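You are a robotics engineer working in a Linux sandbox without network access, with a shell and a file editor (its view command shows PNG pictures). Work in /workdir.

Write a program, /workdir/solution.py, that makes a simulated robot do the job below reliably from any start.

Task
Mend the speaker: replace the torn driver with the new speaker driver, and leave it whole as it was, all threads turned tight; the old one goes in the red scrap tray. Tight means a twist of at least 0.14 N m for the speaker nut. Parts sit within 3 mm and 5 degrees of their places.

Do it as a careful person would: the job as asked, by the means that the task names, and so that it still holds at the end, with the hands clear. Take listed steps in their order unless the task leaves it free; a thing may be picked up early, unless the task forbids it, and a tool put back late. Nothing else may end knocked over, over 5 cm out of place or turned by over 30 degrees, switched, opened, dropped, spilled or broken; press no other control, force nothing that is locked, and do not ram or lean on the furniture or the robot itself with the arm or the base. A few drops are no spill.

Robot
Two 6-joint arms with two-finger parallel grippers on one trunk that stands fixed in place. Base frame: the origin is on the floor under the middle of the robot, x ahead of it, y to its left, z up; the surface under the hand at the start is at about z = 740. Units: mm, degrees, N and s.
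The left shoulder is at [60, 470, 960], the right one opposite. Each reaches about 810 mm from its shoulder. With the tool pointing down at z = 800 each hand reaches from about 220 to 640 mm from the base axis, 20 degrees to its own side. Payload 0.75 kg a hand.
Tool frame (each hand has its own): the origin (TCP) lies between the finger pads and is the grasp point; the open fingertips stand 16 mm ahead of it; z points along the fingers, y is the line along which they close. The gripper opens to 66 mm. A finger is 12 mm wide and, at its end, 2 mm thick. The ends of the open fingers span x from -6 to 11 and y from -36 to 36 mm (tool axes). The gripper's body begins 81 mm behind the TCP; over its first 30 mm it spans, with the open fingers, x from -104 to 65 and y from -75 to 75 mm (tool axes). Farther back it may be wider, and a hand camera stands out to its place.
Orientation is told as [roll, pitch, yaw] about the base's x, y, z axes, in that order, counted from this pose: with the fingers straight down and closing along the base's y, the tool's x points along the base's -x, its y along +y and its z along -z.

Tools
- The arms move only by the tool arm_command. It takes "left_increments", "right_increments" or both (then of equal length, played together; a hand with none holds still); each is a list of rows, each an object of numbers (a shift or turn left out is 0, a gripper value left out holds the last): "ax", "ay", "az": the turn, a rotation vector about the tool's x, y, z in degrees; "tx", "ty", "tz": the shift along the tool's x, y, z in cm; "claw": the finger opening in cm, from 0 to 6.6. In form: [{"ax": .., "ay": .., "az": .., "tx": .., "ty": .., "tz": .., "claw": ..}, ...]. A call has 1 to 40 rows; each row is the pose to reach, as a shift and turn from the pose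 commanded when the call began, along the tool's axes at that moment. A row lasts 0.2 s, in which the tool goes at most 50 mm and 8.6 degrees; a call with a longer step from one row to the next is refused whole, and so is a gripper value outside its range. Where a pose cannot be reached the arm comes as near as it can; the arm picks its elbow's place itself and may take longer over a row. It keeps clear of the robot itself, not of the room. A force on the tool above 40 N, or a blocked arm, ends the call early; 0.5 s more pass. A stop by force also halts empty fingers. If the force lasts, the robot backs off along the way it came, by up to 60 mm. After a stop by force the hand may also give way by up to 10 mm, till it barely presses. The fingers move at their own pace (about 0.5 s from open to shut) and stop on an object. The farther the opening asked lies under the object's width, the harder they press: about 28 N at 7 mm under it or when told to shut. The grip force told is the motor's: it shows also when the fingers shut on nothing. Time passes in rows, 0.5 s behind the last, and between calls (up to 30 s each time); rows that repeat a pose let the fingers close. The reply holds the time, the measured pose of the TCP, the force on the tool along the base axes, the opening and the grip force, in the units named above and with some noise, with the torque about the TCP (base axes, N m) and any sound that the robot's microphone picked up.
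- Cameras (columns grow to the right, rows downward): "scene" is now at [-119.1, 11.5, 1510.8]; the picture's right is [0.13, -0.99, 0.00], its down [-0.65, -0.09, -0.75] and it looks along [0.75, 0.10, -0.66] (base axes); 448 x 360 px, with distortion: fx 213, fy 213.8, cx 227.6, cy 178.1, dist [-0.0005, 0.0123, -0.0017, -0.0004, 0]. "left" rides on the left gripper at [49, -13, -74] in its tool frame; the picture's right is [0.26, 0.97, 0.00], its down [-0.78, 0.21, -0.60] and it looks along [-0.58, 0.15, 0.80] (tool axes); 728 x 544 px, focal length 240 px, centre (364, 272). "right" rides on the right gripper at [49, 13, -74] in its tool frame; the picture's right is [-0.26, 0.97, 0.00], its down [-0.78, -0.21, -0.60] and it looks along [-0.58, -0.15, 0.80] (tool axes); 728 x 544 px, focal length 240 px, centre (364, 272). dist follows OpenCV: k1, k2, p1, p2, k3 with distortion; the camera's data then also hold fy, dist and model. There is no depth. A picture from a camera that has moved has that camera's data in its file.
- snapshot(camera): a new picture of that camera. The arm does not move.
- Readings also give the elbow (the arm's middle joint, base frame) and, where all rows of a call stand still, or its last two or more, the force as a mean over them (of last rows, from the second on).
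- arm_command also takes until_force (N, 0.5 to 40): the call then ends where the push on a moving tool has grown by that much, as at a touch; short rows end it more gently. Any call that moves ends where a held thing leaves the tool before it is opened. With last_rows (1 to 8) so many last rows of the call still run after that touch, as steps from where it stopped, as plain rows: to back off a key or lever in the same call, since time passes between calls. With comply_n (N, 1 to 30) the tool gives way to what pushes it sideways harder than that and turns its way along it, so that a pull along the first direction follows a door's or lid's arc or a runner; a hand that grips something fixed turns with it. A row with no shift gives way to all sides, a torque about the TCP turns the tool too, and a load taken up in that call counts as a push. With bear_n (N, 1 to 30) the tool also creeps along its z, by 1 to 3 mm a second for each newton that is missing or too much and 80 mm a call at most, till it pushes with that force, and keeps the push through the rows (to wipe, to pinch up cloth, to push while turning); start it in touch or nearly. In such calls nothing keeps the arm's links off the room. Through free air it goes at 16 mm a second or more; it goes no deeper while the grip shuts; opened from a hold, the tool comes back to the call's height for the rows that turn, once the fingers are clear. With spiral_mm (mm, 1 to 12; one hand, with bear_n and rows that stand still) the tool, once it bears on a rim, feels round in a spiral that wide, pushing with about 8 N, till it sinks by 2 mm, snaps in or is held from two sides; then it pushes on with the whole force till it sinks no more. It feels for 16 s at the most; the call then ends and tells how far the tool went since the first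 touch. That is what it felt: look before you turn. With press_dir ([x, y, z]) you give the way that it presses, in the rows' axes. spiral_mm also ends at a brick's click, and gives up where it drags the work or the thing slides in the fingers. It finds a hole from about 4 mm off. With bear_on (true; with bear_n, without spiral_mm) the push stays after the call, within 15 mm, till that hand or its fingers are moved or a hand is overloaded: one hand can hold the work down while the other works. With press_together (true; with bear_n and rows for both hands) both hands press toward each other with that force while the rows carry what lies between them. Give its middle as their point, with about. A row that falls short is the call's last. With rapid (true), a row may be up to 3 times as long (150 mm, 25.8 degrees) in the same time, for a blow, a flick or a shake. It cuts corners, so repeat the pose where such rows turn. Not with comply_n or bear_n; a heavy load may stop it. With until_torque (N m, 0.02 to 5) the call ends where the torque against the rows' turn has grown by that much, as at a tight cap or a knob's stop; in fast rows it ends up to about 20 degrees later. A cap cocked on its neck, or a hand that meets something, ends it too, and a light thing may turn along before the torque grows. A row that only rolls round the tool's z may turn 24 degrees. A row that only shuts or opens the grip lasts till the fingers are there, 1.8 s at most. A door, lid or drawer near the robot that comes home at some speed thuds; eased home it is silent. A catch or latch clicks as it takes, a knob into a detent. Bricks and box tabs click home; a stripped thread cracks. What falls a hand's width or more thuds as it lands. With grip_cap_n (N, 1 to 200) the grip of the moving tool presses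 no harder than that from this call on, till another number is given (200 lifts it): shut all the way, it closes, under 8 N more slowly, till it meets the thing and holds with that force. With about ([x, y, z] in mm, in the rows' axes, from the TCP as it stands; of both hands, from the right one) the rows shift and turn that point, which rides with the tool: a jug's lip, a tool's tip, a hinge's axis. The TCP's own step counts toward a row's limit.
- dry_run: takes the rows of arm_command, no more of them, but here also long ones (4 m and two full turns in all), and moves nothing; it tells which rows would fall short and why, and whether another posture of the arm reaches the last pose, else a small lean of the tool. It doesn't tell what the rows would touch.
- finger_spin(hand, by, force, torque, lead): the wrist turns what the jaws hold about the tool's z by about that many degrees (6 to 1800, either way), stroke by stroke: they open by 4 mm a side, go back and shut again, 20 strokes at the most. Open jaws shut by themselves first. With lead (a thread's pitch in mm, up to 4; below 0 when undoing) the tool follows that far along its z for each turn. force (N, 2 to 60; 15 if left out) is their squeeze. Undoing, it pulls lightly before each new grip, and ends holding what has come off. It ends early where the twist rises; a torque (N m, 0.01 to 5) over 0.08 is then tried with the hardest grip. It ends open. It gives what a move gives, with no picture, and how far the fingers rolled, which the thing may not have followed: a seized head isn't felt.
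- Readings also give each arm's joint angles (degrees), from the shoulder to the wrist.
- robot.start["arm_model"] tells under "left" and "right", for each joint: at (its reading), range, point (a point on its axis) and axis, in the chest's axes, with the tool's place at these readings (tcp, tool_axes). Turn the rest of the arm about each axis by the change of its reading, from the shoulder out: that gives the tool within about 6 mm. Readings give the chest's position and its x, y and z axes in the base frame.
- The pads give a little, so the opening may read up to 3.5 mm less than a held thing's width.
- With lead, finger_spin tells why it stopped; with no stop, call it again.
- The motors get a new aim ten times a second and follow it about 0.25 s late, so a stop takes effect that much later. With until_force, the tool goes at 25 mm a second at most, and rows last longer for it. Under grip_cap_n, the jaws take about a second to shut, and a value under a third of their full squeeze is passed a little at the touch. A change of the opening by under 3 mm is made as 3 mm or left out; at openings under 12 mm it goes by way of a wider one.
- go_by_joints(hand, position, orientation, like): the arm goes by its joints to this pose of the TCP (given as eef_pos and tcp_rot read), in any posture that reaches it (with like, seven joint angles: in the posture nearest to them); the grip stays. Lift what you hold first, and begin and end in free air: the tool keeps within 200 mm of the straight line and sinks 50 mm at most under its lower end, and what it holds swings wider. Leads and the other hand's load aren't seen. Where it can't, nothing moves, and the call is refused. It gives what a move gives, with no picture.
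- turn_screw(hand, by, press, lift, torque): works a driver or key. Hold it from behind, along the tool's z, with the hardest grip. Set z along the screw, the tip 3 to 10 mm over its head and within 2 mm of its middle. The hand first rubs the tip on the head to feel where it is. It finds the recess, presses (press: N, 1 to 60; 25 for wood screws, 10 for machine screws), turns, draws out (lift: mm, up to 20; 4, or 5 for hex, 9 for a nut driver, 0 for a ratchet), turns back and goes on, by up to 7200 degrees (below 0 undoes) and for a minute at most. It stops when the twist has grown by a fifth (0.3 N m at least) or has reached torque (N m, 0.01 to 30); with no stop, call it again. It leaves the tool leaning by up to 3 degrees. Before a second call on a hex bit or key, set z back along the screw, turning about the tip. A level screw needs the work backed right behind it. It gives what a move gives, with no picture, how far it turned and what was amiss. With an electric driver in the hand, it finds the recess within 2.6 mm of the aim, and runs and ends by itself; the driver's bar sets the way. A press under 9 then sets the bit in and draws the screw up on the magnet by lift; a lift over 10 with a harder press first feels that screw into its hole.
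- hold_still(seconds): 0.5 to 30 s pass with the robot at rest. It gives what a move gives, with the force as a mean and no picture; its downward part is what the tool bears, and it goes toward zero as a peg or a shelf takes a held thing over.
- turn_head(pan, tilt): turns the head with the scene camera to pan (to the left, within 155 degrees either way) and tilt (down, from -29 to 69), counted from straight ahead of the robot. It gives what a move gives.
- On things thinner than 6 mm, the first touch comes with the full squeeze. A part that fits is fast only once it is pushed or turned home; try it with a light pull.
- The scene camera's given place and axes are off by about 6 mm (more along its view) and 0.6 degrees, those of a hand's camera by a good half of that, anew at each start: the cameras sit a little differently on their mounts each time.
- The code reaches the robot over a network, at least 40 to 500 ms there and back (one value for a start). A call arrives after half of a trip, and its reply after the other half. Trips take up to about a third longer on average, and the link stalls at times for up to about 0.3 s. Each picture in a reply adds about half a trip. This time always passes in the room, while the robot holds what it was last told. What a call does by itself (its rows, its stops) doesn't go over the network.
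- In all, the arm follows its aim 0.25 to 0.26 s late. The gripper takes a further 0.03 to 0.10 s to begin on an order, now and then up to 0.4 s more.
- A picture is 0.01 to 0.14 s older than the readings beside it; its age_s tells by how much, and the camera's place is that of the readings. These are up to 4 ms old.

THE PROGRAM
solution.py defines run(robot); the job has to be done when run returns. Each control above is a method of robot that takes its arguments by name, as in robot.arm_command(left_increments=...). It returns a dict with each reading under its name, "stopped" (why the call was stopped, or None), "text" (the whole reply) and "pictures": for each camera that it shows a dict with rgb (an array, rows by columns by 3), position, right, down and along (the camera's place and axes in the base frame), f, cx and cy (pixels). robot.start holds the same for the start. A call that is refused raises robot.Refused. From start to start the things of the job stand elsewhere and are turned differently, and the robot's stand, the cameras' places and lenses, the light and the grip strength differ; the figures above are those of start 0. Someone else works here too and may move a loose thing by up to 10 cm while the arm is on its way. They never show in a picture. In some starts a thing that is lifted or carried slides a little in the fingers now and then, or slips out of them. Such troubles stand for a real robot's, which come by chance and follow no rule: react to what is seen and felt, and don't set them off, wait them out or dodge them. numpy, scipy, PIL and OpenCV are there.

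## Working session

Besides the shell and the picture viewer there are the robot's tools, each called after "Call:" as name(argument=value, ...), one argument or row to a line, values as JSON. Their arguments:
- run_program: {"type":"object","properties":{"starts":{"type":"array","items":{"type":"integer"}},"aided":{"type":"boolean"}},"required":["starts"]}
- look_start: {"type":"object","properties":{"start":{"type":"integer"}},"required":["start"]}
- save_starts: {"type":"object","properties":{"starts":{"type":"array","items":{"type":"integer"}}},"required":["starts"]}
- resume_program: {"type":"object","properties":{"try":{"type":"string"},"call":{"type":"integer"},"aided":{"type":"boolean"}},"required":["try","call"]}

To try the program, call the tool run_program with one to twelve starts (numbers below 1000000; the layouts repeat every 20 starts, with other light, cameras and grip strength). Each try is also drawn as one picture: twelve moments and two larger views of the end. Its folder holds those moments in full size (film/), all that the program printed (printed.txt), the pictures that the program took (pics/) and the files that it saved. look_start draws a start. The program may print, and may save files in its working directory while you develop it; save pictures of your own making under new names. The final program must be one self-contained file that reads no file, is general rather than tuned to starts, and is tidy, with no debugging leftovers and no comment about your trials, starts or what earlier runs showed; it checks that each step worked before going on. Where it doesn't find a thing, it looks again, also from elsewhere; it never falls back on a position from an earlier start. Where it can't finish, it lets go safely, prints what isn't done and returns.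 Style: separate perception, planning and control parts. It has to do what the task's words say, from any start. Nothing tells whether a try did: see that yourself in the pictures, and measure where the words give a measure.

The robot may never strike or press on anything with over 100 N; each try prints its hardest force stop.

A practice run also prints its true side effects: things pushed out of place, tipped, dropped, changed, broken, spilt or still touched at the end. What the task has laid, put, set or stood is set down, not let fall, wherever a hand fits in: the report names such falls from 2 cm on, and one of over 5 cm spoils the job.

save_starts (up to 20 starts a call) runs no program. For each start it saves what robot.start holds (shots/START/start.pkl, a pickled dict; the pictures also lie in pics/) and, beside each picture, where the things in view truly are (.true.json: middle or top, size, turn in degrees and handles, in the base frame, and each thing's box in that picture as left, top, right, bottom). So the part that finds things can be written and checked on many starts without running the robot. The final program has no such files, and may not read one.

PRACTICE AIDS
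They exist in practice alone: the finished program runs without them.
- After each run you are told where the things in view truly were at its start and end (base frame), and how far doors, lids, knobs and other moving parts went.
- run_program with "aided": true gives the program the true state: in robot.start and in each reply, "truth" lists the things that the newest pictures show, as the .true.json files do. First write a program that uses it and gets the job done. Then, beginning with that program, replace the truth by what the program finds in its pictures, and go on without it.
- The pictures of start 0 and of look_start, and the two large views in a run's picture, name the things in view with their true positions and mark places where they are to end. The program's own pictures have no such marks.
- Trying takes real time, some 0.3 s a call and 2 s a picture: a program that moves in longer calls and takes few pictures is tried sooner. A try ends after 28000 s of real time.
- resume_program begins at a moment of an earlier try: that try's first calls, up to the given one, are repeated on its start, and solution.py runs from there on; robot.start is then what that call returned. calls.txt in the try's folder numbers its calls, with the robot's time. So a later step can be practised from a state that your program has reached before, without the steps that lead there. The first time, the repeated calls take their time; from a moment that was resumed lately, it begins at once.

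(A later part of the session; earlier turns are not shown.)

```bash
cd /workdir; cat src/48_repair.py
```

```text
# =============================================================================
# Control: the steps of the repair
# =============================================================================

STROKE = (-135.0, 135.0)        # the last joint's angles between which a nut is turned; rising undoes it
SNUG, TIGHT, AMPLE = 0.09, 0.15, 0.22   # twists, in N m, at which a nut has met the plate, is tight and is amply so
SHORT = 0.5                     # how far over the plate brisk turning ends
HOP = 8.0                       # how far the open fingers rise off the plate before they turn back
FEELING = 5.0                   # the push with which a part feels for its seat
STRAY = [40, 55, 9, 9, 9, 18]   # how far the speaker may shift and turn from the work place
NUDGES = np.array([(0, 0), (1, 0), (-1, 0), (0, 1), (0, -1)])


class Repair(Mechanic):
    """Each step brings the speaker one stage on, checks that, and may be called again after a trouble."""

    def __init__(self, robot):
        super().__init__(robot)
        self.home = self.work = None
        self.on_bench = False       # is the speaker to stay at the work place?
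        self.leads = {}             # how far each kind of spin has to aim off
        self.drags = []             # the twists read while the nuts turned freely
        self.peaks = {nut: [] for nut in self.kit.nuts}     # the greatest twist of each go at tightening a nut

    def take_stock(self):
        kit = self.kit
        wanted = ((kit.speaker, BOARD), (kit.spare, BOARD), (kit.tray, TABLE))
        for hand in self.hands:
            self.park(hand)
        view = self.sight.overview()
        for thing, level in wanted:
            self.sight.spot(view, thing, level)
        for thing, level in wanted[:2]:
            self.locate(thing, level)
        self.bench = Bench(view, kit)
        self.work = self.bench.work_place()

    def bring_spare(self, blocked=()):
        """Moves the new driver if it lies on these footprints or, if there is room for it nearer, too far off."""
        spare = self.kit.spare
        if spare.pose is None or touches(spare, blocked) or not can_take(self.kit, self.left, spare, spare.pose):
            plan = plan_handing(self.bench, self.hands, spare, self.left, (spare.pose or self.work).p[:2], blocked)
            if plan:
                self.shift(plan[0], spare, plan[1])
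        if spare.pose is None or touches(spare, blocked):
            raise Trouble("the new driver is in the way")

    def carry_speaker(self, target):
        speaker = self.kit.speaker
        able = (hand for hand in self.hands if hand.held is speaker
                or hand.partner.held is not speaker and can_put(self.kit, hand, speaker, target))
        hand = next(able, None)
        if hand is None:
            raise Trouble("the speaker is out of reach")
        self.shift(hand, speaker, target)
        hand.move(hand.within_reach(hand.pose.raised(50)))
        self.check(hand, speaker)

    def bring_speaker(self):
        speaker = self.kit.speaker
        if speaker.pose:
            self.survey.face(speaker, self.work.yaw)
            self.home = self.home or speaker.pose
            self.bring_spare(work_footprints(self.kit, self.work))
        self.carry_speaker(self.work)
        self.on_bench = True

    def speaker_astray(self):
        pose = self.kit.speaker.pose
        return pose is None or (np.abs(self.work.step_to(pose)) > STRAY).any() or not self.bench.bears(pose)

    def keep_speaker(self):
        """Brings the speaker back to the work place if it has strayed from there."""
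        speaker = self.kit.speaker
        if self.work and speaker.pose is None and not any(hand.held is speaker for hand in self.hands):
            self.locate(speaker)
        if self.on_bench and self.speaker_astray():
            if speaker.pose:
                self.lay_down(work_footprints(self.kit, self.work))
            self.work = self.bench.work_place(self.kit.footprints(speaker))
            self.carry_speaker(self.work)

    def make_way(self, thing):
        """Moves what stands next to a thing that the fingers cannot get round."""
        kit = self.kit
        other, room = neighbour(kit, thing), berth(thing, kit.where(thing))
        if other is kit.speaker and self.on_bench:
            self.work = self.bench.work_place(kit.footprints(other) + room, lambda pose: can_work(kit, self.left, pose))
            self.carry_speaker(self.work)
        elif other and other is not kit.speaker:
            self.hand_on(other, self.left, other.pose.p[:2], room)
        elif thing.perch:
            self.search(thing, kit.where(thing))
        else:
            self.locate(thing, thing.pose.p[2])

    def return_speaker(self):
        self.on_bench = False
        self.carry_speaker(self.home)

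    def set_aside(self, part, offset):
        """Puts a part that has come off on a free place, near one given in the speaker's frame."""
        if part.perch or any(hand.held is part for hand in self.hands):
            self.hand_on(part, self.left, self.kit.speaker.pose.apply([*offset, 0])[:2])

    def remove_grille(self):
        if self.kit.grille.seated:
            self.pull_grille()
        self.set_aside(self.kit.grille, (0, -110))

    def pull_grille(self):
        """The right hand holds the speaker down by its end, while the left pulls harder and harder."""
        kit, left, right = self.kit, self.left, self.right
        holding, pulling = tool_pose((-48, 0, 29), 0, 55), grip_pose(kit.grille, 0, -22)
        before = holding @ Pose((0, 0, -80))
        if not self.glance(right, kit.speaker):
            raise Strayed(kit.speaker)
        self.hover(left, kit.grille, pulling)
        self.cross(right, kit.speaker.pose @ tool_pose((-165, 0, 135), 0, 45), OPEN)
        self.check(right, kit.speaker)
        right.move(kit.speaker.pose @ before)
        self.survey.distrust(right)
        self.check(right, kit.speaker)
        right.settle(kit.speaker.pose @ before)
        try:
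            right.reach(kit.speaker.pose @ holding, pace=10.0)
            right.grip(0)
            right.bear(-8.0)
            if abs(right.opening - kit.speaker.width) > 4:
                raise Trouble("the fingers did not get the speaker")
            self.survey.loosen(kit.speaker, 4.0)
            self.aim(left, kit.grille, pulling)
            self.close_on(left, kit.grille, pulling)
            start = left.pose
            for pull in np.arange(5.0, 34.0, 2.0):
                if -right.lift < min(pull + 2, 24) and right.force[2] < 28:
                    right.bear(max(right.lift - 6, -25))
                left.bear(pull, 2)
                if not self.link.latched or left.pose.p[2] > start.p[2] + 9:
                    break
            else:
                self.let_go(left, kit.grille)
                raise Trouble("the grille did not come off")
            kit.set_seated(kit.grille, False)
            self.link.latched = False
            left.lift = kit.grille.weight
            left.glide(start.raised(52), 8.0)
            self.sight.inspect(left, self.sight.view(left))
        finally:
            right.bear(0.0)
            right.grip(OPEN)
            right.reach(kit.speaker.pose @ before, kit.speaker.pose @ before.shifted((-40, 0, 40)), pace=15.0)
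            self.survey.loosen(kit.speaker, 3.0)
        self.park(right)

    def nut_grip(self, nut):
        """The tool's pose round a nut on its stud, with the fingertips clear of the plate."""
        return (self.kit.where(nut) @ grip_pose(nut)).raised(max(1.5 - nut.proud, 0.0))

    def nut_centre(self, nut):
        """Where the pads belong on the nut that is between them."""
        return np.r_[self.left.pads[:2], self.nut_grip(nut).p[2]]

    def overshoot(self, nut):
        """How far the pads stand above their place on the nut."""
        return self.left.pads[2] - self.nut_centre(nut)[2]

    def check_pinch(self, nut, highest=5.0):
        if not (-3 < self.left.opening - nut.width < 3 and -5 < self.overshoot(nut) < highest):
            self.leave_nut(nut)
            self.confirm(nut)
            raise Trouble("the fingers did not hold the nut")

    def whirl(self, kind, centre, angle, **options):
        """Spins the tool round a point, aiming off by what spins of this kind have missed it by."""
        hand, lead = self.left, self.leads.get(kind, np.zeros(3))
        free = hand.spin(centre + lead, angle, **options)
        if free:
            self.leads[kind] = np.clip(lead + 0.6 * (centre - hand.pads) * [1, 1, hand.opening > 30], -7, 7)
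        return free

    def regrip(self, nut, angle):
        """Takes a new grip on a nut, with the last joint at this angle.

        A grip across the last one brings the nut to the middle of the pads.
        """
        hand, centre = self.left, self.nut_centre(nut)
        hand.lift = 0.0
        rising = hand.led([hand.over(centre + UP * HOP * share, hand.q[5]) for share in (0.5, 1.0)])
        hand.send([hand.over(centre, hand.q[5])] * 2 + rising, nut.width + 22)
        for hop in (HOP, 0.0, 0.0):
            self.whirl((nut, "open", round((angle - hand.q[5]) / 200)), centre, angle, hop=hop)
            note("   XERR", (hand.pose.local(centre) - [PAD, 0, 0]).round(1))  # DBG
            if (np.abs(hand.pose.local(centre) - [PAD, 0, 0]) < [1.8, 4.0, 2.5]).all():
                break
        hand.grip(0)
        self.check_pinch(nut)

    def turn_nut(self, nut, by, pace=None, rest=0, **options):
        """Turns the gripped nut out (or in) by this many degrees, briskly or at a pace; False if it grew stiff."""
        hand, start, centre = self.left, self.left.q[5], self.nut_centre(nut)
        hand.lift = -3.0 if pace else -2.0 * (by < 0)
        free = (hand.roll(centre, start + by, pace, rest, **options) if pace else
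                self.whirl((nut, "shut", round(by / 200)), centre, start + by, **options))
        nut.proud = float(np.clip(nut.proud + PITCH * (hand.q[5] - start) / 360, 0.0, THREAD))
        note("   proud", round(nut.proud, 2), "twist", round(hand.twist, 2))  # DBG
        return free

    def screw(self, nut, by, pace=None, **options):
        """The same, making sure that the fingers still hold the nut."""
        free = self.turn_nut(nut, by, pace, **options)
        self.check_pinch(nut, 20.0 if by > 0 else 5.0)      # a nut that comes free rises with the hand
        return free

    def pinch_nut(self, nut):
        """Lowers the fingers round a nut on its stud and grips it twice, crosswise."""
        hand = self.left
        self.hover(hand, nut, grip_pose(nut))
        hand.glide(self.nut_grip(nut), 4.0, 8)
        hand.grip(0)
        self.check_pinch(nut)
        self.regrip(nut, hand.q[5] - np.copysign(90, hand.q[5]))

    def follow_nut(self, nut):
        """The speaker has gone along with the gripped nut, and may have turned round it."""
        speaker, centre = self.kit.speaker, self.nut_centre(nut)
        shift = (centre - self.kit.where(nut).p) * [1, 1, 0]
        speaker.pose = speaker.pose.shifted(shift)
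        self.survey.swing(speaker, centre, 8.0)
        self.survey.loosen(speaker, max(2.0, 0.6 * np.linalg.norm(shift)))

    def leave_nut(self, nut):
        self.follow_nut(nut)
        self.let_go(self.left, nut)
        if not self.glance(self.left, self.kit.speaker, 110.0):
            raise Strayed(self.kit.speaker)

    def comes_up(self):
        """Tries with a light pull whether the gripped nut is free; if not, the hand eases off again."""
        hand, start = self.left, self.left.pose
        for lift in (4.0, 6.5):
            hand.glide(start, lift=lift)
            rise, pull = hand.pose.p[2] - start.p[2], -hand.force[2]
            note("PULL", round(rise, 1), hand.force)  # DBG
            if rise > max(2.2, 1.7 * pull - 1.2):
                return True
            if pull > 2.6:
                break
        hand.glide(start, calming=6, lift=0.0)
        return False

    def take_nut(self, nut):
        self.follow_nut(nut)
        self.left.held, self.left.hold = nut, grip_pose(nut).inverse()
        self.take_up(self.left, 22.0)

    def undo_nut(self, nut):
        """A nut that has left its thread may bind on the stud, so the turning ends soon after that."""
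        stroke = STROKE[1] - STROKE[0]
        self.pinch_nut(nut)
        self.screw(nut, np.clip(STROKE[1] - self.left.q[5], 30, 90), 6.0)
        for _ in range(16):
            remaining = (THREAD + 0.25 - nut.proud) * 360 / PITCH
            self.regrip(nut, STROKE[0])
            if remaining > stroke:
                self.screw(nut, stroke)
                if self.overshoot(nut) > 4 and self.comes_up():
                    return self.take_nut(nut)
                continue
            for by in (remaining, stroke - remaining):
                self.screw(nut, by, until_torque=SNUG + 0.03)
                if self.comes_up():
                    return self.take_nut(nut)
        self.leave_nut(nut)
        raise Trouble("a nut did not come free")

    def remove_nut(self, nut):
        if nut.seated:
            self.undo_nut(nut)
            self.check(self.left, self.kit.speaker)
        self.set_aside(nut, (nut.seat.p[0], 88))

    def remove_plate(self):
        plate = self.kit.plate
        if plate.seated:
            self.pick(Carry(self.left, plate, grip_pose(plate), None))
        self.set_aside(plate, (200, -60))

    def find_torn(self):
        kit, hand = self.kit, self.left
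        for x, rise in ((-20, 130), (0, 110), (-40, 150), (20, 120)):
            self.travel(hand, kit.speaker.pose @ tool_pose((x, 0, rise)), OPEN)
            view = self.sight.view(hand)
            well = self.sight.observe(hand, view, kit.speaker) and self.sight.torn_well(hand, view)
            if well:
                return kit.set_well(well)
        raise Trouble("the torn driver was not found")

    def scrap_torn(self):
        kit, hand = self.kit, self.right
        if not hand.held:
            self.locate(kit.tray, TABLE)
        self.fetch(hand, kit.torn, kit.tray.pose.raised(TRAY_FLOOR))
        self.survey.loosen(kit.tray, 2.0)
        self.travel(hand, kit.tray.pose.raised(TRAY_FLOOR + 90) @ hand.hold.inverse())
        self.check(hand, kit.tray)
        self.put(hand, kit.tray.pose.raised(TRAY_FLOOR))
        hand.move(hand.within_reach(hand.pose.raised(45)), opening=OPEN)
        self.check(hand, kit.torn)
        if np.linalg.norm((kit.torn.pose.p - kit.tray.pose.p)[:2]) > 25:
            raise Trouble("the torn driver does not lie in the tray")

    def align(self, part, rise):
        """Looks at the speaker and the held part together; returns the tool's pose with the part seated."""
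        kit, hand = self.kit, self.left

        def goal():
            return kit.speaker.pose @ part.seat.raised(part.proud) @ hand.hold.inverse()

        self.survey.loosen(kit.speaker, 1.0)
        side = np.copysign(1, kit.speaker.pose.local(hand.pose.p)[1])
        flank = kit.speaker.half[1] + part.half[1]
        asides = (0, 0) if part.round else side * (flank + np.array((23, 5) if side > 0 else (48, 20)))
        for second, aside in enumerate(asides):
            spot = hand.within_reach(goal().raised(rise).shifted(kit.speaker.pose.R[:, 1] * aside))
            if np.linalg.norm(spot.p - hand.pose.p) < 45 and hand.pose.p[2] > spot.p[2] - 6:
                hand.move(spot)
            else:
                self.travel(hand, spot)
            if second or part.round:
                hand.glide(spot, 8.0)
            view = self.sight.view(hand)
            if self.sight.inspect(hand, view) and hand.overlap < 3.5 and not part.round:
                self.lay_down()
                raise Trouble(f"the {part.name} has slid to the fingertips")
            if not self.sight.observe(hand, view, kit.speaker) and not second:
                raise Strayed(kit.speaker)
        return goal()

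    def lean_on(self, part, goal, ledge, nudge):
        """Brings the held part to just over a ledge, nudged aside, and lets it bear down there."""
        self.left.lift = part.weight
        self.left.glide(goal.shifted(self.kit.speaker.pose.R @ [*nudge, ledge + 1]), 2.5, 6, part.weight - FEELING)
        note("STAGE", ledge, nudge, goal.step_to(self.left.pose).round(1), self.left.force, truth_now(self, part))  # DBG

    def feel_in(self, part, goal, ledge):
        """Presses the held part on a ledge over its seat, here and round about, till it sinks past it."""
        for nudge in NUDGES:
            self.lean_on(part, goal, ledge, 2.0 * nudge)
            if self.left.pose.p[2] < goal.p[2] + ledge - min(3.0, 0.55 * ledge):
                return True
        return False

    def bed(self, part, goal):
        """Takes the held part the rest of its way; the grille is pressed, here and round about, till it snaps in."""
        if part is not self.kit.grille:
            self.left.glide(goal, 2.5, 6)
            return True
        for nudge in NUDGES:
            self.lean_on(part, goal, DECK - SEAM, 3.0 * nudge)
            if self.press_home(self.left):
                return True
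        return False

    def insert(self, part, ledges):
        """Lowers the held part onto its seat; ledges are the heights over it at which it may catch."""
        hand = self.left
        clear = max(ledges[0], STUD_TOP - part.seat.p[2] - part.proud) + 8
        for _ in range(3):
            goal = self.align(part, clear)
            if not part.round:
                hand.move(hand.pose.raised(12), goal.raised(clear + 12), goal.raised(clear), pace=20.0)
            hand.settle(goal.raised(ledges[0] + 6))
            if all(self.feel_in(part, goal, ledge) for ledge in ledges) and self.bed(part, goal):
                return
            hand.lift = part.weight
            hand.glide(goal.raised(clear), 4.0, 8)
        self.lay_down()
        part.fallen = True
        raise Trouble(f"the {part.name} did not go onto its seat")

    def fit(self, part, ledges):
        """Takes a part from the board and lowers it into its place in the speaker."""
        self.fetch(self.left, part, self.kit.speaker.pose @ part.seat.raised(part.proud), True)
        self.insert(part, ledges)

    def leave(self, part):
        self.kit.set_seated(part, True)
        self.survey.loosen(self.kit.speaker, 1.5)
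        self.let_go(self.left, part)

    def confirm(self, part):
        """Looks whether a part sits in its place in the speaker."""
        kit, hand, seat = self.kit, self.left, self.kit.where(part)
        for rise, back in ((30, 0), (55, -25))[::-1 if part in kit.nuts else 1]:
            self.travel(hand, seat @ grip_pose(part).shifted((back, 0, rise)), OPEN)
            view = self.sight.view(hand)
            pose = self.sight.observe(hand, view, kit.speaker) and self.sight.lodged(hand, view, part, kit.speaker)
            if pose:
                kit.lodge(part, kit.speaker, pose)
                break
        else:
            self.search(part, seat)
        if not part.seated:
            raise Trouble(f"the {part.name} does not sit in its place")

    def fit_spare(self):
        spare = self.kit.spare
        if not spare.seated:
            self.fit(spare, (DECK - DRIVER_SEAT, 6))
            self.leave(spare)
        self.confirm(spare)

    def fit_plate(self):
        plate = self.kit.plate
        if not plate.seated:
            self.fit(plate, (STUD_TOP - PLATE_SEAT, 6))
            self.leave(plate)
        self.confirm(plate)

    def start_nut(self, nut):
        """Sets a nut on its stud and turns it in till it holds."""
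        hand = self.left
        nut.proud = THREAD
        self.fit(nut, (STUD_TOP - NUT_SEAT - THREAD,))
        start = hand.q[5]
        hand.lift = -2.0
        hand.spin(hand.pads, STROKE[0])
        if self.comes_up():
            raise Trouble("a nut did not catch its thread")
        self.kit.set_seated(nut, True)
        nut.proud -= PITCH * (start - STROKE[0]) / 360
        hand.held = None

    def run_down(self, nut):
        """Turns a nut in briskly, till it stands just short of the plate."""
        self.pinch_nut(nut) if nut.seated else self.start_nut(nut)
        for _ in range(14):
            if nut.proud < SHORT + 0.05:
                break
            self.regrip(nut, STROKE[1])
            if self.screw(nut, max(STROKE[0] - STROKE[1], (SHORT - nut.proud) * 360 / PITCH), until_torque=SNUG + 0.03):
                self.drags.append(self.left.twist)
            elif nut.proud < SHORT + 1:
                break

    def place_nut(self, nut):
        """The plate would tip under one nut alone, so the first one is left just short of it."""
        self.run_down(nut)
        self.leave_nut(nut)

    def wring(self, nut):
        """Turns the gripped nut on in small steps, reading the twist after each; returns the greatest.

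        The pads roll round a nut that stands fast; the opening narrows as they come to their edge.
        """
        hand, narrowest = self.left, self.left.opening - 0.9
        drag, twists, peak, stiff = np.clip(np.median(self.drags or [0.08]), 0.04, 0.14), [], 0.0, 0
        while peak < AMPLE and stiff < 11 and hand.q[5] > STROKE[0] - 20 and hand.opening > narrowest:
            self.turn_nut(nut, -5.0, 3.0, 4)
            twists.append(hand.twist - drag)
            peak = max(peak, sum(twists[-3:]) / 3)
            stiff += peak > SNUG
            if len(twists) > 7 and peak < SNUG / 2:
                break
        note("WRING", round(drag, 3), np.round(twists, 2), round(peak, 3))  # DBG
        return peak

    def is_tight(self, nut):
        """The twist reads roughly and the fingers slip at times, so it takes several stiff goes to be sure."""
        peaks = np.array(self.peaks[nut] + [0.0])
        return peaks.max() >= TIGHT and np.clip(peaks - 0.11, 0.0, 0.1).sum() >= 0.17

    def tighten_nut(self, nut):
        if not self.is_tight(nut):
            self.run_down(nut)
            for _ in range(10):
                self.regrip(nut, STROKE[1])
                stiff = not self.screw(nut, -190, 6.0, until_torque=SNUG)
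                centre = self.left.pads
                if stiff:
                    self.peaks[nut].append(self.wring(nut))
                self.follow_nut(nut)
                if self.is_tight(nut) or self.speaker_astray():
                    break
                if np.linalg.norm((self.left.pads - centre)[:2]) > 4:
                    self.leave_nut(nut)
                    self.pinch_nut(nut)
            if max(self.peaks[nut] + [0.0]) < SNUG and self.comes_up():
                self.take_nut(nut)
            else:
                self.leave_nut(nut)
        if not self.is_tight(nut):
            raise Trouble("a nut did not grow tight")
        print(f"A nut is turned tight with {max(self.peaks[nut]):.2f} N m.")

    def press_home(self, hand):
        """Pushes harder and harder; tells whether the grille has snapped in."""
        start = hand.pose
        for push in np.arange(6.0, 36.0, 2.0):
            if self.link.latched or hand.force[2] > 34.5 or hand.pose.p[2] < start.p[2] - 9:
                break
            hand.bear(-push, 2)
        hand.bear(0.0)
        return self.link.latched

    def latch_grille(self):
        """If the grille sits loose on the speaker, presses on it with the fingertips."""
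        if self.link.latched:
            return
        speaker = self.kit.speaker
        carry = next(filter(None, (plan_carry(self.kit, hand, speaker, speaker.pose) for hand in self.hands)), None)
        if carry is None:
            raise Trouble("the speaker is out of reach")
        hand = carry.hand
        self.hover(hand, speaker, carry.grip)
        hand.grip(20.0)
        top = (speaker.pose @ carry.grip).raised(speaker.height - speaker.tip_z)
        hand.glide(top, 2.5, 6, -FEELING)
        self.press_home(hand)
        hand.reach(hand.within_reach(top.raised(25)))
        if not self.link.latched:
            raise Trouble("the grille did not snap in")

    def fit_grille(self):
        grille = self.kit.grille
        if grille.seated and not self.link.latched:
            self.pick(Carry(self.left, grille, grip_pose(grille), None))
        if not grille.seated:
            self.fit(grille, (STUD_TOP - SEAM, NUT_SEAT - SEAM, PLATE_SEAT - SEAM))
            self.leave(grille)
        self.confirm(grille)

    def stand_back(self):
        for hand in self.hands:
            self.park(hand)

    def recover(self, trouble):
        """Makes the hands and the notes on the things fit for another go at a step."""
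        self.free_hands()
        if isinstance(trouble, Slipped):
            self.search(trouble.thing, trouble.place)
        elif isinstance(trouble, Strayed):
            self.locate(trouble.thing, trouble.thing.pose.p[2])
        elif isinstance(trouble, Hemmed) and (trouble.thing.pose or trouble.thing.perch):
            self.make_way(trouble.thing)

    def give_up(self):
        """Sets down what the hands hold and draws them back, as far as that can be done."""
        for action in (self.free_hands, self.lay_down, self.stand_back):
            try:
                action()
            except Exception as trouble:
                print(f"While letting go, {trouble}.")


def steps(repair):
    first, second = repair.kit.nuts
    return [("finding the speaker and the new driver", repair.take_stock),
            ("bringing the speaker within reach of both hands", repair.bring_speaker),
            ("taking the grille off", repair.remove_grille),
            ("bringing the new driver within reach", repair.bring_spare),
            ("taking the first nut off", lambda: repair.remove_nut(first)),
            ("taking the second nut off", lambda: repair.remove_nut(second)),
            ("taking the clamp plate off", repair.remove_plate),
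            ("finding the torn driver", repair.find_torn),
            ("putting the torn driver in the scrap tray", repair.scrap_torn),
            ("fitting the new driver", repair.fit_spare),
            ("fitting the clamp plate", repair.fit_plate),
            ("screwing the first nut on", lambda: repair.place_nut(first)),
            ("screwing the second nut on and tight", lambda: repair.tighten_nut(second)),
            ("screwing the first nut tight", lambda: repair.tighten_nut(first)),
            ("pressing the grille on", repair.fit_grille),
            ("putting the speaker back", repair.return_speaker),
            ("making sure that the grille is latched", repair.latch_grille),
            ("drawing the hands back", repair.stand_back)]


def attempt(repair, step, tries=12):
    """Does a step, again after each trouble; returns the last trouble if it never worked."""
    trouble = None
    for _ in range(tries):
        try:
            if trouble:
                repair.recover(trouble)
            repair.keep_speaker()
            step()
            return None
        except Exception as caught:     # whatever went wrong, the hands must still let go safely
            trouble = caught
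            note("TROUBLE", caught, "" if isinstance(caught, Trouble) else traceback.format_exc())  # DBG
    return trouble


def run(robot):
    robot = Counted(robot)  # DBG
    repair = Repair(robot)
    first, repair = restore(robot, repair)  # DBG
    todo, undone = steps(repair), []
    for index, (name, step) in enumerate(todo):
        if not checkpoint(index, first, name, repair):  # DBG
            continue  # DBG
        trouble = attempt(repair, step)
        if trouble:
            repair.give_up()
            print(f"Gave up {name}, as {trouble}.")
            undone.append(name)
            if step != repair.scrap_torn or repair.kit.torn.seated:     # the rest needs only the empty well
                undone += [later for later, _ in todo[index + 1:]]
                break
    print("Not done: " + "; ".join(undone) + "." if undone else "The speaker is mended and the torn driver lies in the scrap tray.")
```

```bash
cd /workdir; cat src/44_mechanic.py src/28_sight.py
```

```text
# =============================================================================
# Control: finding, taking and setting down
# =============================================================================

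PARKING = {"left": tool_pose((340, 470, 1000)), "right": tool_pose((340, -470, 1000))}
HEAD_TURNS = [(8, 41), (-12, 46), (28, 46), (8, 58)]
TOUR = {"left": [(x, y) for x in (300, 440, 560) for y in (420, 150)],
        "right": [(x, y) for x in (300, 440, 560) for y in (-340, -110)]}


class Mechanic:
    """The two hands, guided by the cameras."""

    def __init__(self, robot):
        self.link, self.kit = Link(robot), Kit()
        self.left, self.right = self.hands = [Hand(self.link, side) for side in ("left", "right")]
        self.left.partner, self.right.partner = self.right, self.left
        self.survey = Survey(self.hands, self.kit.things)
        self.sight = Sight(self.link, self.survey, self.kit)
        self.bench = None

    def nearest(self, point):
        return min(self.hands, key=lambda hand: np.linalg.norm(point - hand.chain.shoulder))

    def cross(self, hand, goal, opening=None):
        """Goes to a pose, over the things that stand in the way."""
        start = hand.pose
        floor = BOARD if hand.held is self.kit.speaker else BOARD + DRIVER_HEIGHT
        height = max(floor, skyline(self.kit, start.p, goal.p)) + max(hand.hang(start), hand.hang(goal)) + hand.leeway
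        rise, descent = ([pose.raised(height - pose.p[2])] * int(pose.p[2] < height - 2) for pose in (start, goal))
        corners = rise + gateway(self.kit, hand, start, goal, height) + descent
        direct = np.linalg.norm((goal.p - start.p)[:2]) < 6 and start.R[:, 2] @ goal.R[:, 2] > 0.9
        hand.move(*([] if direct else map(hand.within_reach, corners)), goal, opening=opening)

    def park(self, hand):
        if np.linalg.norm(hand.pose.p - PARKING[hand.side].p) > 40:
            self.cross(hand, PARKING[hand.side])

    def travel(self, hand, goal, opening=None):
        """Goes to a pose, with the other hand out of the way."""
        self.park(hand.partner)
        self.cross(hand, goal, opening)

    def glance(self, hand, thing, rise=160.0, spin=0.0, radius=150.0):
        """Looks for a thing from high over its place."""
        self.travel(hand, viewpoint(hand, thing.pose.p + UP * thing.height / 2, rise, spin), None if hand.held else OPEN)
        return self.sight.look(hand, thing, radius)

    def locate(self, thing, level=BOARD):
        """Finds a thing afresh: near its last place, else in the scene camera's pictures, else on a tour with the hands."""
        if thing.pose is not None:
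            hand, last = self.nearest(thing.pose.p), thing.pose
            for rise, spin in ((160, 0), (200, 90), (200, -90)):
                self.survey.place(thing, last, 30.0)
                if self.glance(hand, thing, rise, spin):
                    return
                thing.fallen = True
        for pan, tilt in HEAD_TURNS if thing.width > 30 else ():
            for hand in self.hands:
                self.park(hand)
            self.link.call("turn_head", pan=pan, tilt=tilt)
            if self.sight.spot(self.sight.overview(), thing, level) and self.glance(self.nearest(thing.pose.p), thing):
                return
        for hand in self.hands:
            for x, y in TOUR[hand.side]:
                self.survey.place(thing, Pose.level((x, y, level), 90.0), 30.0)
                if self.glance(hand, thing, 200.0, radius=200.0):
                    return
        thing.pose = None
        raise Trouble(f"the {thing.name} was not found")

    def search(self, thing, place):
        """Finds a thing that has got away at this place: on the speaker, on the grille or round about."""
        kit, hand = self.kit, self.left
        thing.shape, thing.fallen = thing.shapes[0], True
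        kit.set_seated(thing, False)
        for base in kit.bases(thing, place.p):
            self.survey.loosen(base, 3.0)
            for spot in lookouts(hand, base):
                self.travel(hand, spot, OPEN)
                view = self.sight.view(hand)
                self.sight.observe(hand, view, base, 0)
                pose = self.sight.lodged(hand, view, thing, base, anywhere=True)
                if pose:
                    return kit.lodge(thing, base, pose)
        level = self.bench.level(place.p)
        self.survey.place(thing, Pose.level([*place.p[:2], level], place.yaw), 30.0)
        self.locate(thing, level)

    def check(self, hand, thing):
        """Looks at a thing from where the hand is; breaks off the step unless it shows, lying as was thought."""
        shape = thing.shape
        if not self.sight.look(hand, thing):
            raise Strayed(thing)
        if thing.shape is not shape:
            raise Trouble(f"the {thing.name} lies on another side")

    def hover(self, hand, thing, grip):
        """Brings the open fingers over a thing, to right above this grip on it."""
        anchor, planned = self.kit.anchor(thing), self.kit.where(thing) @ grip
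        back = 0 if anchor.round else 30 * unit(planned.R[:, 0] * [1, 1, 0])
        self.survey.loosen(anchor, 1.0)
        self.travel(hand, hand.within_reach(planned.raised(headroom(thing, grip) + 50).shifted(back)), OPEN)
        self.check(hand, anchor)
        if np.abs(planned.step_to(self.kit.where(thing) @ grip)).max() > 35:
            raise Trouble(f"the {anchor.name} has been moved")
        hand.move((self.kit.where(thing) @ grip).raised(headroom(thing, grip)), opening=opening_for(thing))
        self.aim(hand, thing, grip)

    def aim(self, hand, thing, grip):
        """Looks at a thing from just over it and corrects the hand, till it stands right above this grip."""
        anchor = self.kit.anchor(thing)
        for _ in range(3):
            planned = self.kit.where(thing) @ grip
            self.check(hand, anchor)
            goal = self.kit.where(thing) @ grip
            change = np.abs(planned.step_to(goal)).max()
            if change < 6:
                return hand.settle(goal.raised(headroom(thing, grip)))
            if change > 35:
                break
            hand.move(goal.raised(headroom(thing, grip)))
        raise Trouble(f"the {anchor.name} does not keep its place")

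    def close_on(self, hand, thing, grip):
        """Lowers the hovering hand and shuts the fingers on a thing."""
        place, depth = self.kit.where(thing), thing.brim - thing.tip_z
        if thing.brim < thing.height:
            hand.settle((place @ grip).raised(depth + 8))
        if depth > 12:      # no quivering till the fingertips are past the brim
            astride = (place @ grip).raised(depth - 13)
            hand.reach(astride, pace=6.0)
            note("    ASTRIDE", astride.step_to(hand.pose).round(1), (hand.pose.local(astride.p)).round(1))  # DBG
            if hand.pose.p[2] > astride.p[2] + 8:
                raise Trouble(f"a finger has come down on the {thing.name}")
        hand.settle(place @ grip, 2.5, 5.0)
        hand.grip(0)
        if not -5 < hand.opening - thing.width < 3:
            self.let_go(hand, thing)
            raise Slipped(thing, place) if thing.perch else Trouble(f"the fingers did not get the {thing.name}")
        hand.held, hand.hold = thing, gripped_pose(thing, hand.pose.inverse() @ place)

    def let_go(self, hand, thing):
        """Opens the fingers and draws them clear of a thing."""
        hand.held, hand.lift = None, 0.0
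        hand.send([hand.q] * 2, opening_for(thing))
        hand.reach(hand.pose @ Pose((0, 0, -45)) if thing.fallen else hand.pose.raised(thing.height - thing.tip_z + 14), pace=10.0)

    def take_up(self, hand, rise):
        """Looks how the gripped thing lies in the fingers, and lifts it off its place."""
        thing, start = hand.held, hand.pose
        self.sight.inspect(hand, self.sight.view(hand), standing=True)
        if thing.pose is None:
            self.survey.loosen(self.kit.anchor(thing), 1.5)
            self.kit.set_seated(thing, False)
        else:
            thing.pose, thing.fallen = None, bool(thing.swing)
        hand.lift = thing.weight
        hand.glide(hand.within_reach(start.raised(rise)), 4.0)
        if hand.pose.p[2] < start.p[2] + rise / 2:
            raise Trouble(f"the {thing.name} did not come up")

    def pick(self, carry):
        hand, thing = carry.hand, carry.thing
        self.hover(hand, thing, carry.grip)
        self.close_on(hand, thing, carry.grip)
        hand.hold = hand.hold @ Pose.level((0, 0, 0), -carry.spin)
        self.take_up(hand, 14.0 if thing.pose else 26.0)

    def put(self, hand, target, swung=None):
        """Sets the held thing down at a target; one that is swung there ends in its next shape at that other pose."""
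        thing = hand.held
        self.travel(hand, (target @ hand.hold.inverse()).raised(hand.leeway))
        self.sight.inspect(hand, self.sight.view(hand))
        goal = target @ hand.hold.inverse()
        hand.reach(goal.raised(max(target.p[2] + FINGERTIP - goal.p[2], 0.0) - 4), pace=4.0)
        hand.bear(-1.5)
        if swung:
            thing.shape = thing.then
            self.survey.place(thing, swung, 15.0)
        else:
            self.survey.place(thing, Pose.level([*(hand.pose @ hand.hold).p[:2], target.p[2]], target.yaw), 2.0, hand)
        self.let_go(hand, thing)

    def shift(self, hand, thing, target):
        """Takes a thing to a target with this hand."""
        if hand.held is not thing:
            self.pick(plan_carry(self.kit, hand, thing, target))
        self.put(hand, target)

    def hand_on(self, thing, taker, near, footprints=()):
        """Puts a thing on a free place near a point, where the taker can pick it up."""
        plan = plan_handing(self.bench, self.hands, thing, taker, near, footprints)
        if plan is None:
            raise Hemmed(thing)
        self.shift(plan[0], thing, plan[1])

    def stand_up(self, thing):
        """Brings a tipped thing back onto its foot, swing by swing; moves it first where there is no room for one."""
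        self.lay_down()
        for _ in range(7):
            plan = plan_swing(self.bench, self.hands, thing)
            if plan:
                carry, place = plan
                self.pick(carry)
                self.put(carry.hand, carry.target, place)
                self.locate(thing)
            else:
                self.hand_on(thing, self.nearest(thing.pose.p), thing.pose.p[:2])
            if not thing.swing:
                return
        raise Trouble(f"the {thing.name} could not be stood up")

    def fetch(self, hand, thing, target, into_speaker=False):
        """Gets a thing into a hand, gripped so that it can go to a target; first moves it within reach if need be."""
        if thing not in (hand.held, hand.partner.held) and self.kit.where(thing) is None:
            self.locate(thing)
        if thing.swing:
            self.stand_up(thing)
        if hand.held is thing:
            return
        if hand.partner.held is thing or plan_carry(self.kit, hand, thing, target, into_speaker) is None:
            self.hand_on(thing, hand, RELAY_PLACE)
        carry = plan_carry(self.kit, hand, thing, target, into_speaker)
        if carry is None:
            raise Hemmed(thing)
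        self.pick(carry)

    def free_hands(self):
        """After a trouble, eases both hands off whatever they touch; loose things stay in the fingers."""
        for hand in self.hands:
            if hand.held and hand.held.seated:
                hand.held = None
            hand.lift = hand.held.weight if hand.held else 0.0
            clear = 105 if hand.held is None else 20 if hand.held is self.kit.speaker else STUD_TOP + 8
            if hand.pose.p[2] - hand.hang(hand.pose) < BOARD + clear:
                opening = hand.opening + 16 if hand.opening > 8 else 13.0      # shut fingers may stand inside a part
                hand.send([hand.q + hand.sag(hand.q)] * 2, None if hand.held else opening)
                hand.move(hand.within_reach(hand.pose.raised(30)), pace=15.0)

    def lay_down(self, footprints=()):
        """Puts whatever the hands hold on free places nearby."""
        for hand in self.hands:
            if hand.held:
                place = self.bench.place(hand.held, hand.pose.p[:2], lambda pose: can_put(self.kit, hand, hand.held, pose), footprints)
                if place is None:
                    raise Trouble(f"there is no place within reach for the {hand.held.name}")
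                self.put(hand, place)


# =============================================================================
# Perception: looking
# =============================================================================

FAIR, SURE = 0.5, 0.72      # merits of a match: enough where a thing is expected, and anywhere
REGION = Pose((450.0, 0.0, 0.0))


class Sight:
    """Takes pictures and keeps the survey up to date with them."""

    def __init__(self, link, survey, kit):
        self.link, self.survey, self.kit = link, survey, kit
        self.mounts = {hand: fit_mount(hand.side, link.start["pictures"][hand.side], hand.opening)
                       for hand in survey.hands}
        self.boards = {}

    def picture(self, camera):
        reply = self.link.call("snapshot", camera=camera)
        picture = reply["pictures"][camera]
        board = board_colour(picture["rgb"])
        if board is not None:
            self.boards[camera] = board
        return reply, picture, self.boards.get(camera, BOARD_COLOUR)

    def overview(self):
        """A view of the scene camera."""
        _, picture, board = self.picture("scene")
        return View(picture, told_pose(picture), board)

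    def spot(self, view, thing, level):
        """Looks for a thing in a view of the scene camera, and enters its rough place."""
        screens = self.kit.screens(thing)
        matches = [find(view, thing.outline, pose, [7, 7, 1, 0.3, 0.3, thing.play], screens)
                   for pose in sweep(view, thing, REGION.raised(level).spun(90), 520, screens)]
        best = max(matches, key=lambda match: match.merit, default=Match(None))
        note("SPOT", thing.name, [(m.pose.p[:2].round(), round(m.pose.yaw), m.count, round(m.share, 2)) for m in matches])  # DBG
        if best.merit >= FAIR:
            self.survey.place(thing, Pose.level([*best.pose.p[:2], level], best.pose.yaw), 20.0)
        return best.merit >= FAIR

    def view(self, hand):
        """A view of a hand's camera."""
        reply, picture, board = self.picture(hand.side)
        hand.absorb_picture(picture)
        self.survey.follow(hand)
        if self.mounts[hand][1] < 0.7 and hand.held is None:
            self.mounts[hand] = max(self.mounts[hand], fit_mount(hand.side, picture, hand.opening), key=lambda fit: fit[1])
        mount = self.mounts[hand][0]
        view = View(picture, hand.pose @ mount, board, [(solid, mount.inverse()) for solid in finger_solids(hand.opening)])
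        view.raw = (picture, hand.q.copy(), reply.get("truth"))  # DBG
        return view

    def in_sight(self, hand, view, thing):
        """Poses the view by what is known now; returns what may hide the thing in it."""
        view.camera = hand.pose @ self.mounts[hand][0]
        held = [(hand.held.solid, hand.pose @ hand.hold)] if hand.held else []
        return self.kit.screens(thing) + held

    def scan(self, view, thing, shapes, spread, radius, screens):
        """The matches of a thing in any of these shapes round about its place, each with its shape."""
        found = [(find(view, shape.outline, pose, spread + np.diag(np.square([8, 8, 0, 0, 0, shape.play])), screens), shape)
                 for shape in shapes for pose in sweep(view, shape, thing.pose, radius, screens)]
        note("    SCAN", [(thing.shapes.index(s), m.pose.p.round().tolist(), round(m.pose.yaw), round(m.merit, 2)) for m, s in found if m.merit > 0.55])  # DBG
        return [(match, shape) for match, shape in found if not self.kit.twin_at(thing, match.pose.p)]

    def observe(self, hand, view, thing, radius=130.0):
        """Looks for a standing thing where it should be, then round about; tells whether it was found."""
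        screens, spread = self.in_sight(hand, view, thing), self.survey.spread(hand, thing)
        match, shape = find(view, thing.outline, thing.pose, spread, screens), thing.shape
        if radius and match.merit < SURE + 0.1 * thing.fallen:
            others = self.scan(view, thing, thing.shapes if thing.fallen else [shape], spread, radius, screens)
            others = [other for other in others if other[0].merit > max(SURE, match.merit + 0.08)]
            match, shape = max([(match, shape)] + others, key=lambda one: one[0].merit)
        step = thing.pose.step_to(match.pose)
        surprise = step @ np.linalg.solve(spread, step) if shape is thing.shape else np.inf
        show(view, hand, thing, shape.outline, match, screens, f"shape {thing.shapes.index(shape)} step {step.round(1)} surprise {surprise:.0f}")  # DBG
        if match.merit < (SURE if surprise > 30 else FAIR):
            return False
        if thing.fallen:
            thing.shape = thing.shapes[not dotted(view, match.pose, screens)] if shape.outline is GRILLE else shape
            note("    LIES", thing.shapes.index(thing.shape))  # DBG
        if step[2:5] @ np.linalg.solve(spread[2:5, 2:5], step[2:5]) > 20:
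            self.survey.distrust(hand)
        if surprise > 30:
            self.survey.place(thing, Pose.level([*match.pose.p[:2], thing.pose.p[2]], match.pose.yaw), 20.0, hand)
        self.survey.learn(hand, thing, match)
        verify(view, hand, thing)  # DBG
        return True

    def look(self, hand, thing, radius=130.0):
        return self.observe(hand, self.view(hand), thing, radius)

    def inspect(self, hand, view, standing=False):
        """Finds how the held thing lies in the fingers; tells whether it was found.

        A picture tells little about distance. So a thing that still stands keeps its known
        height, and one that has been carried is taken to have slid along the fingers.
        """
        view.camera = self.mounts[hand][0]
        best = Match(hand.hold)
        spreads = (([2.5, 0.3, 0.2, 0.5, 0.5, 0.7], [8, 0.5, 0.5, 1.5, 1.5, 1.5]) if standing else
                   ([0.3, 0.2, 1.5, 0.4, 0.8, 0.5], [3, 0.5, 6, 1.5, 10, 1.5]))
        for spread in spreads:
            match = find(view, hand.held.outline, hand.hold, spread)
            best = match if match.merit > best.merit + 0.08 else best
            if best.merit > SURE:
                break
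        show(view, hand, hand.held, hand.held.outline, best, (), f"held {hand.hold.step_to(best.pose).round(1)}")  # DBG
        if best.merit >= FAIR:
            hand.hold = best.pose
        return best.merit >= FAIR

    def lodged(self, hand, view, part, base, anywhere=False):
        """A part's pose in the frame of a base, near its seat or anywhere on it; None if it does not show there."""
        outline, likes = part.outline[part.outline.layer != SOLID], self.kit.likes(part)
        self.in_sight(hand, view, base)
        screens = self.kit.screens(base, part) + likes
        guesses = [(base.pose @ part.seat.raised(part.proud), [2.5, 2.5, 6, 3, 3, 2])] if base is self.kit.speaker else []
        radius, spread = (95, [4, 4, 0.5, 1.5, 1.5, 6]) if part.round else (140, [4, 4, 7, 8, 8, 6])
        for level, slope in self.kit.landings(part, base) if anywhere else ():
            landing = base.pose @ Pose(UP * level, turn([0, slope, 0]))
            guesses += [(pose, spread) for pose in sweep(view, part, landing, radius, screens, 2)]
        matches = [find(view, outline, pose, np.multiply(spread, [1] * 5 + [not part.round]), screens)
                   for pose, spread in guesses]
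        match = max(matches, default=Match(base.pose),
                    key=lambda one: one.merit * all(np.linalg.norm((one.pose.p - like.p)[:2]) > 20 for _, like in likes))
        pose = base.pose.inverse() @ match.pose
        show(view, hand, part, outline, match, screens, f"part on {base.name} {(part.seat if base is self.kit.speaker else Pose()).step_to(pose).round(1)}")  # DBG
        return pose if self.kit.rests_on(part, base, pose) and match.merit > FAIR + 0.05 else None

    def torn_well(self, hand, view):
        """Along the open speaker, where the torn driver sits; None if neither well shows it."""
        self.in_sight(hand, view, self.kit.speaker)
        merits = {x: find(view, TORN_TOP.at(x, DRIVER_SEAT), self.kit.speaker.pose, [2, 2, 1, 0.5, 0.5, 1]).merit
                  for x in (-WELL_X, WELL_X)}
        note("WELLS", merits)  # DBG
        best = max(merits, key=merits.get)
        return best if merits[best] > max(FAIR, merits[-best] + 0.2) else None
```

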